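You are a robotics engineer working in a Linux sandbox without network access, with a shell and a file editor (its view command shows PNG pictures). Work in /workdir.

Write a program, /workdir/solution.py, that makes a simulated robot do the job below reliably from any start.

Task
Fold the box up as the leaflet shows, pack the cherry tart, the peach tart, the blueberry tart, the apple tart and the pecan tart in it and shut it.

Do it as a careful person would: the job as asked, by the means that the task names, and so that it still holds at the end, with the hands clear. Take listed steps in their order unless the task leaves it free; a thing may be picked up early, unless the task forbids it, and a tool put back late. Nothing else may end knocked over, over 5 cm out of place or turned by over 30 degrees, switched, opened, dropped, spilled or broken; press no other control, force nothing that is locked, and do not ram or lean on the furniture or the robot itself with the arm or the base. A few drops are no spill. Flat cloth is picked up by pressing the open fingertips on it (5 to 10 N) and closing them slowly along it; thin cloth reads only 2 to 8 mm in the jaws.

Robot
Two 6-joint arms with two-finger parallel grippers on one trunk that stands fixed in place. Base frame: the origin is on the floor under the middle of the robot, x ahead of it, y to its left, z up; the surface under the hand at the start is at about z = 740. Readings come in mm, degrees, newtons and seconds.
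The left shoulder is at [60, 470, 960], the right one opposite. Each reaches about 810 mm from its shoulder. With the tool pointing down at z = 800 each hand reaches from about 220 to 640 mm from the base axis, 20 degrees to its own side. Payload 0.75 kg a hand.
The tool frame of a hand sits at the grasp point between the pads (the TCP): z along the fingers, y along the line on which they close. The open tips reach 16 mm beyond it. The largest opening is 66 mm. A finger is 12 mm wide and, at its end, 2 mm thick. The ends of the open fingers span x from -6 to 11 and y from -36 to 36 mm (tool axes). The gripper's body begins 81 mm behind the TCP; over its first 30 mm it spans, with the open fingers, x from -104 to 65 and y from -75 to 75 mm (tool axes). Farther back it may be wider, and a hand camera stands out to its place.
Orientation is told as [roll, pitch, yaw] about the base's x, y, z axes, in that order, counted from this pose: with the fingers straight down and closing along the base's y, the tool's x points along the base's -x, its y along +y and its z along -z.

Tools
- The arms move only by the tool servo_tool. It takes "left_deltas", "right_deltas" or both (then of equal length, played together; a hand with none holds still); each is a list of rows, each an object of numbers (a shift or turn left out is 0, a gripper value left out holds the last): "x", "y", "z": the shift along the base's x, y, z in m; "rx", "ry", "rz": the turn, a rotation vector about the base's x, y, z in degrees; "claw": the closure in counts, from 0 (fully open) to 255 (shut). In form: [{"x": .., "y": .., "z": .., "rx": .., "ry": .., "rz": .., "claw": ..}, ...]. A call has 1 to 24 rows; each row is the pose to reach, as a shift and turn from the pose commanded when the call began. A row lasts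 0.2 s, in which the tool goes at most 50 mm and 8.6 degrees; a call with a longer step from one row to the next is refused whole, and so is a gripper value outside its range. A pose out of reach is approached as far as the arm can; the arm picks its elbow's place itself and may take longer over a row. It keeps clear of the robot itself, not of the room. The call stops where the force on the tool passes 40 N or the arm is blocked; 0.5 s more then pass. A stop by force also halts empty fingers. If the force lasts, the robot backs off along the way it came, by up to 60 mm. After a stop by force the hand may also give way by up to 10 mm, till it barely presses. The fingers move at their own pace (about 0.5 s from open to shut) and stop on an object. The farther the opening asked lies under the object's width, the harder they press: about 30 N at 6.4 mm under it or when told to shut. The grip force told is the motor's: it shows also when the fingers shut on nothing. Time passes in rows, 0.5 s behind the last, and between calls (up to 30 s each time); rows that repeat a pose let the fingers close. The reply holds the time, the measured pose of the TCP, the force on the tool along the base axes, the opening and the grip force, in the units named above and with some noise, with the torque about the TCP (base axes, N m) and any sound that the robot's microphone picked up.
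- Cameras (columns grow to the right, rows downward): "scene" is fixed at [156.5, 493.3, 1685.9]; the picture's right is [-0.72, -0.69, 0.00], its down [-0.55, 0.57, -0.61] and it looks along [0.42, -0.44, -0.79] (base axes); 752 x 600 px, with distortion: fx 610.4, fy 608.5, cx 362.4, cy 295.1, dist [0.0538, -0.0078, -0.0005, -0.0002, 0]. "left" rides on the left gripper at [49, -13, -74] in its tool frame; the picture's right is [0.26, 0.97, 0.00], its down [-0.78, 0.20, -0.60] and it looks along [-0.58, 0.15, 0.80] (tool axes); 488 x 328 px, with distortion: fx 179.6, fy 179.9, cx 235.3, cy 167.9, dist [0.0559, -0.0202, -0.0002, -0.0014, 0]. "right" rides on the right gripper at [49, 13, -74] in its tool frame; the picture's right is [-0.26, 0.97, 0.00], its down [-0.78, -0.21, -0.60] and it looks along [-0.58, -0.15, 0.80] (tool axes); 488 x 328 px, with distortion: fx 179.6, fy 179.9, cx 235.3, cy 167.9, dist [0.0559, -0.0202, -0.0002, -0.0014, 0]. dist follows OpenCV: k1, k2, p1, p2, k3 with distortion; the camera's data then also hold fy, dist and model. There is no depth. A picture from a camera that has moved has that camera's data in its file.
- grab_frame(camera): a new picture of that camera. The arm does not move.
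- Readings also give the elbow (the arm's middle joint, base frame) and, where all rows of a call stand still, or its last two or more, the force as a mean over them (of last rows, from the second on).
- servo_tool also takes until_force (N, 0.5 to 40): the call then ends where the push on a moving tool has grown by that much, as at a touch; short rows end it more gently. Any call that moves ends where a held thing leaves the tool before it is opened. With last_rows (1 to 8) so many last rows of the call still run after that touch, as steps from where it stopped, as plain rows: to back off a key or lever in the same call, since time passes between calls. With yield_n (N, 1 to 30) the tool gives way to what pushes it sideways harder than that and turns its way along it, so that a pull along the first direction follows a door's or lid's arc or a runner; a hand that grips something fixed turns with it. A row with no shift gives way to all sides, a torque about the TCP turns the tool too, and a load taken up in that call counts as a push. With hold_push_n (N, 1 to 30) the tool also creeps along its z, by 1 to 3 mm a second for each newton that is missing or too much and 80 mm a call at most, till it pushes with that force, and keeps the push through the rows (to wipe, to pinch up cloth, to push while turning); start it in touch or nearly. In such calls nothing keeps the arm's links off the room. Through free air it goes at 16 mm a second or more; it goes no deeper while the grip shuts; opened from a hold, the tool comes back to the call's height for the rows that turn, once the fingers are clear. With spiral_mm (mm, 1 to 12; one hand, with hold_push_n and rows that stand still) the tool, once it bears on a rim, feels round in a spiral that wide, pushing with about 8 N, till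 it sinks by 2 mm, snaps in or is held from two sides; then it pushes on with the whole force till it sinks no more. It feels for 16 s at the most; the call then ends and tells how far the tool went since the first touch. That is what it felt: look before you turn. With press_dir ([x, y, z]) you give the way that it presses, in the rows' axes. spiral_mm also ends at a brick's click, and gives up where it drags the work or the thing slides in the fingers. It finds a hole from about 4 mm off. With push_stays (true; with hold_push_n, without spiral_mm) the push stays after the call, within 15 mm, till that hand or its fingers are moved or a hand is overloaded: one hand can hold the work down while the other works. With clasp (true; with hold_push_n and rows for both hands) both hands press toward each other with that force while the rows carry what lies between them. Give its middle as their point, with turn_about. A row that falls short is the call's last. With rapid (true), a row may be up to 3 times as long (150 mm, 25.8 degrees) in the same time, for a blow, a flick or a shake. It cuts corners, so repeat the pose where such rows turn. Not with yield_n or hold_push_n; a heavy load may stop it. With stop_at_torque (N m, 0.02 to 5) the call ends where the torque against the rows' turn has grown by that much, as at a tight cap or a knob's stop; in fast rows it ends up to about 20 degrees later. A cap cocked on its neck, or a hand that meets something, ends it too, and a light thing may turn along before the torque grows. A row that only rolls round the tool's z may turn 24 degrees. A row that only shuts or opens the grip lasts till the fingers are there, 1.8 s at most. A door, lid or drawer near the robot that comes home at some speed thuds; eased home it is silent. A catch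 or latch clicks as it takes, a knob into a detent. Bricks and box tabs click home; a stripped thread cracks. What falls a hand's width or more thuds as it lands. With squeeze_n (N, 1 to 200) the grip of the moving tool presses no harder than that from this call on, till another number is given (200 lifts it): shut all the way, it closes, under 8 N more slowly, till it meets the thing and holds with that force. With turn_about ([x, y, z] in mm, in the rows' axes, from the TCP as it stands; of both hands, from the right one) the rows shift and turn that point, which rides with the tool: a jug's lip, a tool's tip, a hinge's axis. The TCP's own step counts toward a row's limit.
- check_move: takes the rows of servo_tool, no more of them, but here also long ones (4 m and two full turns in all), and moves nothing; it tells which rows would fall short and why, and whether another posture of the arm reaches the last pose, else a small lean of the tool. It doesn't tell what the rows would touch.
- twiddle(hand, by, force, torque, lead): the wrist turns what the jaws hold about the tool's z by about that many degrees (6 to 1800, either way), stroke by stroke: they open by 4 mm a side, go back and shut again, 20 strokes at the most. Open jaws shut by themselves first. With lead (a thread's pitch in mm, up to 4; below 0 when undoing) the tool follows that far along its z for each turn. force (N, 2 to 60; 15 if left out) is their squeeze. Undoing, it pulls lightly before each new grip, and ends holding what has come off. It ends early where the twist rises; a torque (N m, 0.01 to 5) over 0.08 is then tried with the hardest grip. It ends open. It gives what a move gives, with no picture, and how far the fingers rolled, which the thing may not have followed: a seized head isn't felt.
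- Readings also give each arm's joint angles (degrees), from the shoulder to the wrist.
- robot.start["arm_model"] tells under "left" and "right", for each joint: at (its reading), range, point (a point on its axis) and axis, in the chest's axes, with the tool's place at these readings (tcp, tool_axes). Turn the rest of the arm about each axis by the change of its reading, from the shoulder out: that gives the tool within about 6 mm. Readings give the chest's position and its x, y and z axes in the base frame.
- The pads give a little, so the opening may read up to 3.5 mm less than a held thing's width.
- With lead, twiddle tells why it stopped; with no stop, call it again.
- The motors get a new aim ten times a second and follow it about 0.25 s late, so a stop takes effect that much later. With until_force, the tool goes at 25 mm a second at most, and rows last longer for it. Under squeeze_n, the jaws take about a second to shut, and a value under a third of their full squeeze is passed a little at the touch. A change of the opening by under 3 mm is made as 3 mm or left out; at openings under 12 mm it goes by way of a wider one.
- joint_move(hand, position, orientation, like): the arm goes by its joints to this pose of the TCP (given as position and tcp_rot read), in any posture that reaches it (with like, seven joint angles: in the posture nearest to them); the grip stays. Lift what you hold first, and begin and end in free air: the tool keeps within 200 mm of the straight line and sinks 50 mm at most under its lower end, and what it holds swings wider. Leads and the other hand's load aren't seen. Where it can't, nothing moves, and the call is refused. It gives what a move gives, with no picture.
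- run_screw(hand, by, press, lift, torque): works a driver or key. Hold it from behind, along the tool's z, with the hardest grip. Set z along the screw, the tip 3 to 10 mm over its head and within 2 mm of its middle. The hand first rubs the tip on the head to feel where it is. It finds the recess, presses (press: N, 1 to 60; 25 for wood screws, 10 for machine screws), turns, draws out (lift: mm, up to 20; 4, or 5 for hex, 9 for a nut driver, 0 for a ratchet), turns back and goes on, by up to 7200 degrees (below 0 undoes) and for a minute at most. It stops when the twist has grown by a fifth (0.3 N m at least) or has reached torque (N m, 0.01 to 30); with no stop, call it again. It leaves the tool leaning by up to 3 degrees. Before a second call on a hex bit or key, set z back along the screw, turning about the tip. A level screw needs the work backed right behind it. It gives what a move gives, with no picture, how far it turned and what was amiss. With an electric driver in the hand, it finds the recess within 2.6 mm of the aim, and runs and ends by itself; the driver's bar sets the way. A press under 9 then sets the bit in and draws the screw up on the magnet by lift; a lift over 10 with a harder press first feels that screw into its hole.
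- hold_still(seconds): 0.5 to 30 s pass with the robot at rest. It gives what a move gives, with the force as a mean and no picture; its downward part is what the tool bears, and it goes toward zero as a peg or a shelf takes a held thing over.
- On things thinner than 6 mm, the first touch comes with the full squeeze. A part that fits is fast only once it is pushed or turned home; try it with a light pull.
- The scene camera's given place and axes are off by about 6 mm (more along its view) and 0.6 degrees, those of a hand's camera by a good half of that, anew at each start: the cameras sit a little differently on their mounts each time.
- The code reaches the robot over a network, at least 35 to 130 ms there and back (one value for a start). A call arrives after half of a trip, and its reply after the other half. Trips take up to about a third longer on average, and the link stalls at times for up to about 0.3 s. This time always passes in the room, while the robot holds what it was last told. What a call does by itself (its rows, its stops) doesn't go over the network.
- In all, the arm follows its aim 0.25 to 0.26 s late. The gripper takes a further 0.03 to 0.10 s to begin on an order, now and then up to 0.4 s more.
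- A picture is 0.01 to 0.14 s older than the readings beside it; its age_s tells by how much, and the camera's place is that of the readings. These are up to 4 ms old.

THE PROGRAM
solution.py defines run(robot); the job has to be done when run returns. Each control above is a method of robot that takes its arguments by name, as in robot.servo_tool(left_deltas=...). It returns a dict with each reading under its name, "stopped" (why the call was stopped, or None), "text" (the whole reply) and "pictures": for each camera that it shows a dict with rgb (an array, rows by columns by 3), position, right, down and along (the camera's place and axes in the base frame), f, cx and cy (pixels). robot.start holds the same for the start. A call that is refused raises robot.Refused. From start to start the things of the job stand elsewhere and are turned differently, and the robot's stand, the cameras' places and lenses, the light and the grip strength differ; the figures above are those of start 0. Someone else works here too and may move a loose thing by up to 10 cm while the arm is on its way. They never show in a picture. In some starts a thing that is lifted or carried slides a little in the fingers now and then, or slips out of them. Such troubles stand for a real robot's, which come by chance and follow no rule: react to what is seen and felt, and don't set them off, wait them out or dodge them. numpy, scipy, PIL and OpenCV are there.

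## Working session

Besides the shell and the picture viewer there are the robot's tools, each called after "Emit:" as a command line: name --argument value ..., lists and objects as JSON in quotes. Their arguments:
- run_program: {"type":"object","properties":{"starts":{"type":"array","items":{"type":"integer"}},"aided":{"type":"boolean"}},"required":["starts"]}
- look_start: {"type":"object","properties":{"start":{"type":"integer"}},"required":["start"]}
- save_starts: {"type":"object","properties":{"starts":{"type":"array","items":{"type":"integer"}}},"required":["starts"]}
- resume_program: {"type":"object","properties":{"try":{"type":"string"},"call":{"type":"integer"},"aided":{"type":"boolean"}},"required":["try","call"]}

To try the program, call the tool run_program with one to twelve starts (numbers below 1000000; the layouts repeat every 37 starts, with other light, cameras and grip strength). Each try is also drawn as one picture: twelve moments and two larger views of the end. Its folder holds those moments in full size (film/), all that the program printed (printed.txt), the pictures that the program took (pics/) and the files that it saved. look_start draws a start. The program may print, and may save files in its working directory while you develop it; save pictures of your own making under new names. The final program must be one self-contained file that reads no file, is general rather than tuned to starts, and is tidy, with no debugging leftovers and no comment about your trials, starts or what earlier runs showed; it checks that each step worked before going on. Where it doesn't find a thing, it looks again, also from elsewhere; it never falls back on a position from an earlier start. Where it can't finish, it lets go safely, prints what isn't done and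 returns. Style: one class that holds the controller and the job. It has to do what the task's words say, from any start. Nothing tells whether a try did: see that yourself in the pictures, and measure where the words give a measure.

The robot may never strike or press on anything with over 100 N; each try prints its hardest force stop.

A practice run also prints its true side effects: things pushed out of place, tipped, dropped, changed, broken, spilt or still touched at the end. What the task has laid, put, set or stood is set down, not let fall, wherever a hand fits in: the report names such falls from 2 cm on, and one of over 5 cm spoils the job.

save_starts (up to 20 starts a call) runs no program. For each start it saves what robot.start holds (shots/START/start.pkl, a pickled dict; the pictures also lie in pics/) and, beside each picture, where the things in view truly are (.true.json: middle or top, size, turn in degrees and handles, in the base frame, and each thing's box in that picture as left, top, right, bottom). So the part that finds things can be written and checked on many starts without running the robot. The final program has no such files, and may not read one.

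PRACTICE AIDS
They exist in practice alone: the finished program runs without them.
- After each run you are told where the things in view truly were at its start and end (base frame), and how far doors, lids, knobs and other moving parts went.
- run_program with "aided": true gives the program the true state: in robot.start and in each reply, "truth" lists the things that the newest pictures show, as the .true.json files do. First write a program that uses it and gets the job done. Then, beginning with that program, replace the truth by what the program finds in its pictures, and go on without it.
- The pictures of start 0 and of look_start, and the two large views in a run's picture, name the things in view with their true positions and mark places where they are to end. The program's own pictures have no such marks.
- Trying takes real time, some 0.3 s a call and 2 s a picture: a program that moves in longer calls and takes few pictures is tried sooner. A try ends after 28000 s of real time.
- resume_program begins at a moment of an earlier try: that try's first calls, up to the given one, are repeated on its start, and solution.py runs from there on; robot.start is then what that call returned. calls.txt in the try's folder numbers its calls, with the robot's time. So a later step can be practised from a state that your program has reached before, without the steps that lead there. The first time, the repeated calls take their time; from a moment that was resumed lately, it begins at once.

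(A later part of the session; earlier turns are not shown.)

```bash
cd /workdir; ls; wc -l src/* dev/*.py; cat src/a_head.py
```

```text
dev
pics
runs
shots
solution.py
src
start0
tools
v
  176 src/a_head.py
  250 src/b_motion.py
  331 src/f_steps.py
   59 src/z_dev.py
   20 dev/e1.py
   14 dev/e2.py
   30 dev/e3.py
   34 dev/e4.py
   26 dev/e5.py
   39 dev/e6.py
   38 dev/e7.py
   28 dev/e8.py
   41 dev/f1.py
   44 dev/f2.py
    6 dev/f3.py
    7 dev/f4.py
   29 dev/f_steps_old.py
   48 dev/kin.py
   47 dev/lib0.py
  110 dev/lib1.py
    1 dev/state.py
   25 dev/steps.py
   79 dev/steps_old.py
   55 dev/vis.py
 1537 total
"""Fold a mailer box, pack five tarts in it and shut it, with two soft arms.

Lengths are in mm, angles in degrees and forces in N.  The box frame has its origin on the
table under the middle of the box's floor, y toward the lid and z up.
"""
import re
from types import SimpleNamespace

import cv2
import numpy as np
from scipy.spatial.transform import Rotation


def vec(*values):
    return np.array(values, float)


def unit(v):
    return np.asarray(v, float) / np.linalg.norm(v)


def sin(angle):
    return np.sin(np.radians(angle))


def cos(angle):
    return np.cos(np.radians(angle))


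def heading(v):
    return np.degrees(np.arctan2(v[1], v[0]))


def wrap(angle):
    return (angle + 180) % 360 - 180


def turn(rotvec):
    return Rotation.from_rotvec(np.asarray(rotvec, float), degrees=True).as_matrix()


def rotvec(R):
    return Rotation.from_matrix(R).as_rotvec(degrees=True)


def about_y(a):
    return np.array([[cos(a), 0, sin(a)], [0, 1, 0], [-sin(a), 0, cos(a)]])


def about_z(a):
    return np.array([[cos(a), -sin(a), 0], [sin(a), cos(a), 0], [0, 0, 1]])


def facing(azimuth, tilt, roll):
    """Tool axes for fingers that point toward an azimuth, tilted from straight down.

    With roll 0 the jaws close level and the camera is underneath; with roll 90 or -90 the
    finger on that side of the tool's y is the lower one."""
    return about_z(azimuth) @ about_y(-tilt) @ DOWN @ about_z(-roll)


X, Y, Z = np.eye(3)
DOWN = np.diag([-1.0, 1.0, -1.0])
TABLE = 740.0

# The arms: waist, shoulder, elbow, forearm roll, wrist pitch, wrist roll.
HANDS = ('left', 'right')
SIDE = {'left': 1.0, 'right': -1.0}
JOINT_MIN = vec(-175, -104, 2, -175, -105, -175)
JOINT_MAX = vec(175, 70, 178, 175, 126, 175)
STIFFNESS = vec(0.75, 4.6, 3.96, 1.36, 0.65, 0.18)  # N m per degree
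UPPER_ARM, FOREARM, WRIST = vec(59.55, 0, 300), 300.0, 199.75
WIDE = 66.0
TIP = (3, 0, 16)  # a point of the fingers: tool x, finger (-1, 1, or 0 for between them), tool z
GRASP = (3, 0, 0)


def chain(hand, q):
    """The TCP's pose, and a point and the axis of each joint."""
    s = SIDE[hand]
    shoulder = vec(60, 470 * s, 960)
    waist = about_z(-s * q[0])
    upper = waist @ about_y(q[1])
    elbow = shoulder + upper @ UPPER_ARM
    fore = upper @ about_y(q[2])
    wrist = elbow + FOREARM * fore[:, 2]
    rolled = fore @ about_z(-s * q[3])
    R = rolled @ about_y(q[4]) @ about_z(-s * q[5])
    points = np.array([shoulder, shoulder, elbow, wrist, wrist, wrist])
    axes = np.array([-s * Z, waist[:, 1], waist[:, 1], -s * fore[:, 2], rolled[:, 1], -s * R[:, 2]])
    return wrist + WRIST * R[:, 2], R, points, axes


def forward(hand, q):
    return chain(hand, q)[:2]


def inverse(hand, p, R, near=None):
    """Joint angles for a TCP pose, with the wrist as near as may be to a given posture."""
    s = SIDE[hand]
    w = p - WRIST * R[:, 2] - vec(60, 470 * s, 960)
    upper, kink = np.linalg.norm(UPPER_ARM), heading(UPPER_ARM[::-2])
    bend = np.degrees(np.arccos(np.clip((w @ w - upper ** 2 - FOREARM ** 2) / (2 * upper * FOREARM), -1, 1)))
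    lean = heading((w[2], np.hypot(w[0], w[1]))) - heading((upper + FOREARM * cos(bend), FOREARM * sin(bend)))
    M = (about_z(heading(w)) @ about_y(lean + bend)).T @ R
    pitch = np.degrees(np.arccos(np.clip(M[2, 2], -1, 1)))
    postures = [vec(-s * heading(w), lean - kink, bend + kink, -s * heading(k * M[:2, 2]), k * pitch,
                    -s * heading((-k * M[2, 0], k * M[2, 1]))) for k in (1, -1)]
    if near is None:
        return postures[0]
    return min((near + wrap(q - near) for q in postures), key=lambda q: np.abs(q - near).sum())


def slack(hand, q):
    """How far each joint sags under gravity, and how far its friction holds it back."""
    p, R, points, axes = chain(hand, q)

    def lever(joint, point):
        return np.cross(point - points[joint], -Z) @ axes[joint] / 1000

    bracket = points[3] - 100 * R[:, 0]
    load = 2.41 * lever(1, points[2]) + 1.18 * lever(1, points[3]) + 0.53 * lever(1, p)
    sag = vec(0, 0.15 + load, 0.3, 2.9 * lever(3, p) + 1.8 * lever(3, bracket),
              1.15 * lever(4, p) + 0.78 * lever(4, bracket), 0)
    return sag, vec(0.18, 0.58 + 0.5 * abs(load), 0.45, 0.2, 0.25, 0.25)


# The blank: each panel's parent, the outward normal and the place of its crease, and its outline.
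CARD = 3.0


def mirrored(half):
    return half + [(-x, y) for x, y in half[::-1]]


PANELS = {
    'floor': (None, None, 0, mirrored([(91.5, -96.5), (91.5, 96.5)])),
    'front': ('floor', -Y, 96.5, mirrored([(92.9, -145.5), (92.9, -96.5)])),
    'top': ('front', -Y, 144.3, mirrored([(89.2, -151.3), (89.2, -144.3)])),
    'inner': ('top', -Y, 151.3, mirrored([(33.7, -196.8), (34.5, -199.8), (67, -199.8), (67.8, -196.8),
                                          (86, -196.8), (89.2, -151.3)])),
    'back': ('floor', Y, 96.5, mirrored([(92, 96.5), (92, 146)])),
    'lid': ('back', Y, 145, mirrored([(88, 145), (88, 328)])),
    'flap': ('lid', Y, 328, mirrored([(82.6, 328), (70.8, 368.5)])),
}
for sign in (-1, 1):
    for kind, parent, normal, crease, outline in (
            ('side', 'floor', sign * X, 91.5, [(91.5, -94.2), (139.8, -94.2), (139.8, 94.2), (91.5, 94.2)]),
            ('front ear', ('side', sign), -Y, 93.5,
             [(95.3, -152.2), (128.4, -152.2), (138, -133.2), (138, -93.5), (95.3, -93.5)]),
            ('back ear', ('side', sign), Y, 93.5,
             [(95, 93.5), (138, 93.5), (138, 129.9), (128.2, 149.6), (95, 149.6)]),
            ('wing', 'lid', sign * X, 86.5, [(86.5, 152), (99, 157.5), (110, 168), (120, 181), (127.5, 196),
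                                             (127.5, 306.5), (86.5, 320.7)])):
        PANELS[kind, sign] = (parent, normal, crease, [(sign * x, y) for x, y in outline[::sign]])


def folded(panel, angles):
    """Rotation and shift that take a panel from its place in the flat blank to its folded place."""
    parent, normal, crease, _ = PANELS[panel]
    if parent is None:
        return np.eye(3), np.zeros(3)
    R, shift = folded(parent, angles)
    fold, pivot = turn(np.cross(normal, Z) * angles.get(panel, 0)), normal * crease + Z * CARD / 2
    return R @ fold, shift + R @ (pivot - fold @ pivot)


def on_panel(panel, angles, x, y, z=CARD / 2):
    R, shift = folded(panel, angles)
    return R @ vec(x, y, z) + shift


class Trouble(Exception):
    """A step did not go as it should."""
```

```bash
cd /workdir; cat src/b_motion.py
```

```text
class BoxJob:
    """The controller and the job."""

    def __init__(self, robot):
        self.robot = robot
        self.state = robot.start
        self.origin, self.axes = vec(0, 0, TABLE), np.eye(3)
        self.angles = {panel: 0.0 for panel in PANELS}
        self.arms = {hand: SimpleNamespace(bias=np.zeros(6), opening=WIDE) for hand in HANDS}
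        self.front, self.back, self.near = 'left', 'right', 1
        self.clicked = False
        for hand in HANDS:
            self.take_over(hand)

    # ---- Where the arms are ----

    def joints(self, hand):
        """The joint angles as read, refined by the finer reading of the tool's pose."""
        near = np.delete(vec(*self.state[hand + '_joint angles']), 2)
        R = Rotation.from_euler('xyz', self.state[hand + '_tcp_rot'], degrees=True).as_matrix() @ DOWN
        return inverse(hand, vec(*self.state[hand + '_position']), R, near)

    def pose(self, hand):
        """The TCP's true pose in the base frame."""
        return forward(hand, self.joints(hand) + self.arms[hand].bias)

    def tool_point(self, tip, opening):
        return vec(tip[0], tip[1] * opening / 2, tip[2])

    def place(self, hand, tip=TIP):
        """Where a point of the fingers is, in the box frame."""
        p, R = self.pose(hand)
        return self.to_box(p + R @ self.tool_point(tip, self.state[hand + '_opening']))

    def aimed(self, hand, tip=TIP):
        """Where a point of the fingers was last sent, in the box frame."""
        arm = self.arms[hand]
        return self.to_box(arm.goal[0] + arm.goal[1] @ self.tool_point(tip, arm.opening))

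    def to_box(self, point):
        return (point - self.origin) @ self.axes

    def to_base(self, point):
        return self.origin + np.asarray(point, float) @ self.axes.T

    def set_frame(self, x, y, yaw):
        self.origin, self.axes = vec(x, y, TABLE), about_z(yaw)

    # ---- Moving ----

    def take_over(self, hand):
        """Start afresh from where the arm stands, as the robot does after a stop."""
        arm = self.arms[hand]
        arm.q = self.joints(hand)
        arm.command = forward(hand, arm.q - slack(hand, arm.q)[0])
        arm.goal = self.pose(hand)
        arm.way, arm.trim, arm.force = np.zeros(6), np.zeros(6), np.zeros(3)
        arm.adrift = True

    def command(self, hand, row):
        """The pose to ask for so that the soft arm reaches a row's pose and pushes with its force."""
        arm = self.arms[hand]
        q = inverse(hand, row.p, row.R, arm.q + arm.bias) - arm.bias
        arm.way = arm.way + (np.sign(q - arm.q) - arm.way) * (1 - np.exp(-np.abs(q - arm.q) / 0.06))
        arm.q, arm.goal, arm.opening, arm.force = q, (row.p, row.R), row.opening, row.force
        sag, friction = slack(hand, q)
        p, R, points, axes = chain(hand, q)
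        torque = np.sum(np.cross(p + R @ row.tip - points, row.force) * axes, axis=1) / 1000
        asked = q - sag + friction * arm.way + arm.trim + torque / STIFFNESS
        if np.any(asked < JOINT_MIN) or np.any(asked > JOINT_MAX):
            raise Trouble(f'the {hand} hand cannot reach its place')
        return asked

    def rows(self, hand, points, R=None, tip=TIP, opening=None, force=None, step=35.0, least=1):
        """Rows that lead a point of the fingers through places in the box frame.

        R and opening are one value, reached at the first place, or one for each place.  The
        force grows to its new value over the whole way."""
        arm = self.arms[hand]
        points = np.atleast_2d(np.asarray(points, float))
        last = (self.aimed(hand, tip), self.axes.T @ arm.goal[1], arm.opening)
        turns = np.broadcast_to(last[1] if R is None else R, (len(points), 3, 3))
        openings = np.broadcast_to(last[2] if opening is None else opening, len(points))
        path = []
        for target in zip(points, turns, openings):
            shift, swing, gape = target[0] - last[0], rotvec(target[1] @ last[1].T), target[2] - last[2]
            count = int(np.ceil(max(np.linalg.norm(shift) / step, np.linalg.norm(swing) / min(7, step),
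                                    abs(gape) / (8 if tip[1] else 22), 1)))
            path += [(last[0] + shift * t, turn(swing * t) @ last[1], last[2] + gape * t)
                     for t in np.arange(1, count + 1) / count]
            last = target
        path += [last] * (least - len(path))
        change = 0 if force is None else self.axes @ vec(*force) - arm.force
        rows = []
        for i, (point, axes, gape) in enumerate(path):
            axes, local = self.axes @ axes, self.tool_point(tip, gape)
            rows.append(SimpleNamespace(p=self.to_base(point) - axes @ local, R=axes, opening=float(gape),
                                        tip=local, force=arm.force + change * (i + 1) / len(path)))
        return rows

    def play(self, rows, **options):
        """Play rows for one hand or both.  Tells whether they ran to their end."""
        count = max(map(len, rows.values()))
        rows = {hand: own + own[-1:] * (count - len(own)) for hand, own in rows.items()}
        pushes = {hand: arm.force for hand, arm in self.arms.items() if hand not in rows and np.any(arm.force)}
        reached = self.send(rows, options)
        stop = self.state['stopped'] or ''
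        for hand, force in pushes.items() if stop else ():
            self.send({hand: self.rows(hand, self.aimed(hand), force=force @ self.axes, least=3)}, {})
        if 'left the tool' in stop:
            # Card that slides out of a pinch ends a call, but does no harm.
            first = min(reached + 1, count - 1)
            return count == 1 or self.play({hand: own[first:] for hand, own in rows.items()}, **options)
        return reached == count

    def steps(self, rows):
        """The poses to ask for, in steps that the robot accepts, each with the number of its row."""
        kept = {hand: dict(vars(self.arms[hand])) for hand in rows}
        last = {hand: inverse(hand, *self.arms[hand].command, self.arms[hand].q) for hand in rows}
        steps = []
        try:
            for number, together in enumerate(zip(*rows.values())):
                asked = {hand: self.command(hand, row) for hand, row in zip(rows, together)}
                parts = 1
                for hand in rows:
                    (p0, R0), (p1, R1) = forward(hand, last[hand]), forward(hand, asked[hand])
                    parts = max(parts, np.linalg.norm(p1 - p0) / 47, np.linalg.norm(rotvec(R1 @ R0.T)) / 8.1,
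                                np.abs(asked[hand] - last[hand]).max() / 8.1)
                for t in np.arange(1, np.ceil(parts) + 1) / np.ceil(parts):
                    steps.append((number, {hand: (*forward(hand, last[hand] + t * (asked[hand] - last[hand])),
                                                  self.arms[hand].opening) for hand in rows}))
                last = asked
        except Trouble:
            for hand in rows:
                vars(self.arms[hand]).update(kept[hand])
            raise
        return steps

    def send(self, rows, options):
        """Send rows to the robot.  Tells how many of them it got through."""
        steps = self.steps(rows)
        size = int(np.ceil(len(steps) / np.ceil(len(steps) / 24)))
        for first in range(0, len(steps), size):
            numbers, poses = zip(*steps[first:first + size])
            self.note(self.robot.servo_tool(**{hand + '_deltas': [self.delta(hand, *pose[hand]) for pose in poses]
                                               for hand in rows}, **options))
            for hand in rows:
                self.arms[hand].command = poses[-1][hand][:2]
            stop = self.state['stopped']
            short = [hand for hand in rows if hand + ' hand out of reach' in self.state['text']]
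            for hand in HANDS if stop else short:
                self.take_over(hand)
            if stop or short:
                row = re.search(r'row (\d+)', stop or '')
                return numbers[min(int(row.group(1)), len(numbers)) - 1 if row else 0]
        return steps[-1][0] + 1

    def delta(self, hand, p, R, opening):
        p0, R0 = self.arms[hand].command
        values = (*(p - p0) / 1000, *rotvec(R @ R0.T), np.clip(255 * (1 - opening / WIDE), 0, 255))
        return dict(zip(('x', 'y', 'z', 'rx', 'ry', 'rz', 'claw'), map(float, values)))

    def note(self, reply):
        self.state = reply
        self.clicked |= 'click' in reply['text']

    def wait(self, seconds):
        self.note(self.robot.hold_still(seconds=seconds))

    def move(self, hand, *way, **how):
        if not self.attempt(hand, *way, **how):
            raise Trouble(f'the {hand} hand was stopped')

    def attempt(self, hand, points, R=None, tip=TIP, opening=None, force=None, step=35.0, least=1, **options):
        """Move where a stop does no harm."""
        return self.play({hand: self.rows(hand, points, R, tip, opening, force, step, least)}, **options)

    def settle(self, hand):
        """In free air, take what the arm is off by into its later commands."""
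        arm = self.arms[hand]
        arm.trim = np.clip(arm.trim + arm.q - self.joints(hand), -1.5, 1.5)

    def stay(self, hand):
        """Take the place where the hand has got to for its aim."""
        arm = self.arms[hand]
        arm.q, arm.goal = self.joints(hand), self.pose(hand)

    def push(self, hand):
        """The force with which the hand reads to push, in the box frame."""
        return -vec(*self.state[hand + '_force']) @ self.axes

    def swing(self, hand, point, R, tip=TIP, opening=None):
        """Go through free air to a pose in the box frame by the joints, which suits large turns."""
        arm = self.arms[hand]
        end = self.rows(hand, point, R, tip, opening, (0, 0, 0))[-1]
        start, goal = arm.q + arm.bias, inverse(hand, end.p, end.R)
        if arm.adrift:
            self.anchor(hand)
        arm.trim = np.zeros(6)
        count = int(np.ceil(max(np.max(np.abs(goal - start) / vec(4, 4, 4, 7, 7, 7)), 3)))
        rows = []
        for t in np.arange(1, count + 1) / count:
            p, axes = forward(hand, start + t * (goal - start))
            rows.append(SimpleNamespace(**{**vars(end), 'p': p, 'R': axes}))
        if not self.play({hand: rows}):
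            raise Trouble(f'the {hand} hand was stopped')

    def anchor(self, hand):
        """Make the commanded pose known exactly again."""
        arm = self.arms[hand]
        p, R = forward(hand, arm.q - slack(hand, arm.q)[0])
        self.state = self.robot.joint_move(
            hand=hand, position=p.tolist(), like=np.insert(arm.q, 2, 0).tolist(),
            orientation=Rotation.from_matrix(R @ DOWN).as_euler('xyz', degrees=True).tolist())
        arm.command, arm.way, arm.adrift = (p, R), np.zeros(6), False

    def travel(self, hand, point, R, tip=TIP, opening=None, height=90.0, step=35.0):
        """Rise, cross over at a safe height and come down to a place."""
        here = self.aimed(hand)
        if here[2] < height - 1:
            self.move(hand, vec(*here[:2], height), force=(0, 0, 0))
        self.swing(hand, vec(*point[:2], max(height, point[2])), R, tip, opening)
        if point[2] < height:
            self.move(hand, point, tip=tip, step=step)

    def press(self, hand, x, y, R, height=90.0, force=16.0):
        """Hold the card down with the shut fingers."""
        self.let_up(hand)
        self.travel(hand, (x, y, 14), R, opening=0, height=height)
        self.move(hand, (x, y, CARD + 1), step=4)
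        self.move(hand, (x, y, CARD + 1), force=(0, 0, -force), least=4)

    def let_up(self, hand):
        """Take the push off a hand and lift it clear of the card."""
        if np.any(self.arms[hand].force):
            here = self.place(hand)
            self.move(hand, here + Z, force=(0, 0, 0), least=3)
            self.move(hand, here + 14 * Z, step=7)

    def touch_down(self, hand, tip):
        """Lower a fingertip in small steps until it lags behind, and tell its height there."""
        start, lags, pushes = self.aimed(hand, tip), [], []
        for depth in np.arange(0, 8, 0.7):
            self.move(hand, start - depth * Z, tip=tip)
            lags.append(self.place(hand, tip)[2] - self.aimed(hand, tip)[2])
            pushes.append(-self.push(hand)[2])
            if lags[-1] > min(lags) + 1.7 or (pushes[-1] > min(pushes) + 4.5 and lags[-1] > min(lags) + 0.6):
                break
        self.stay(hand)
        return self.place(hand, tip)[2]
```

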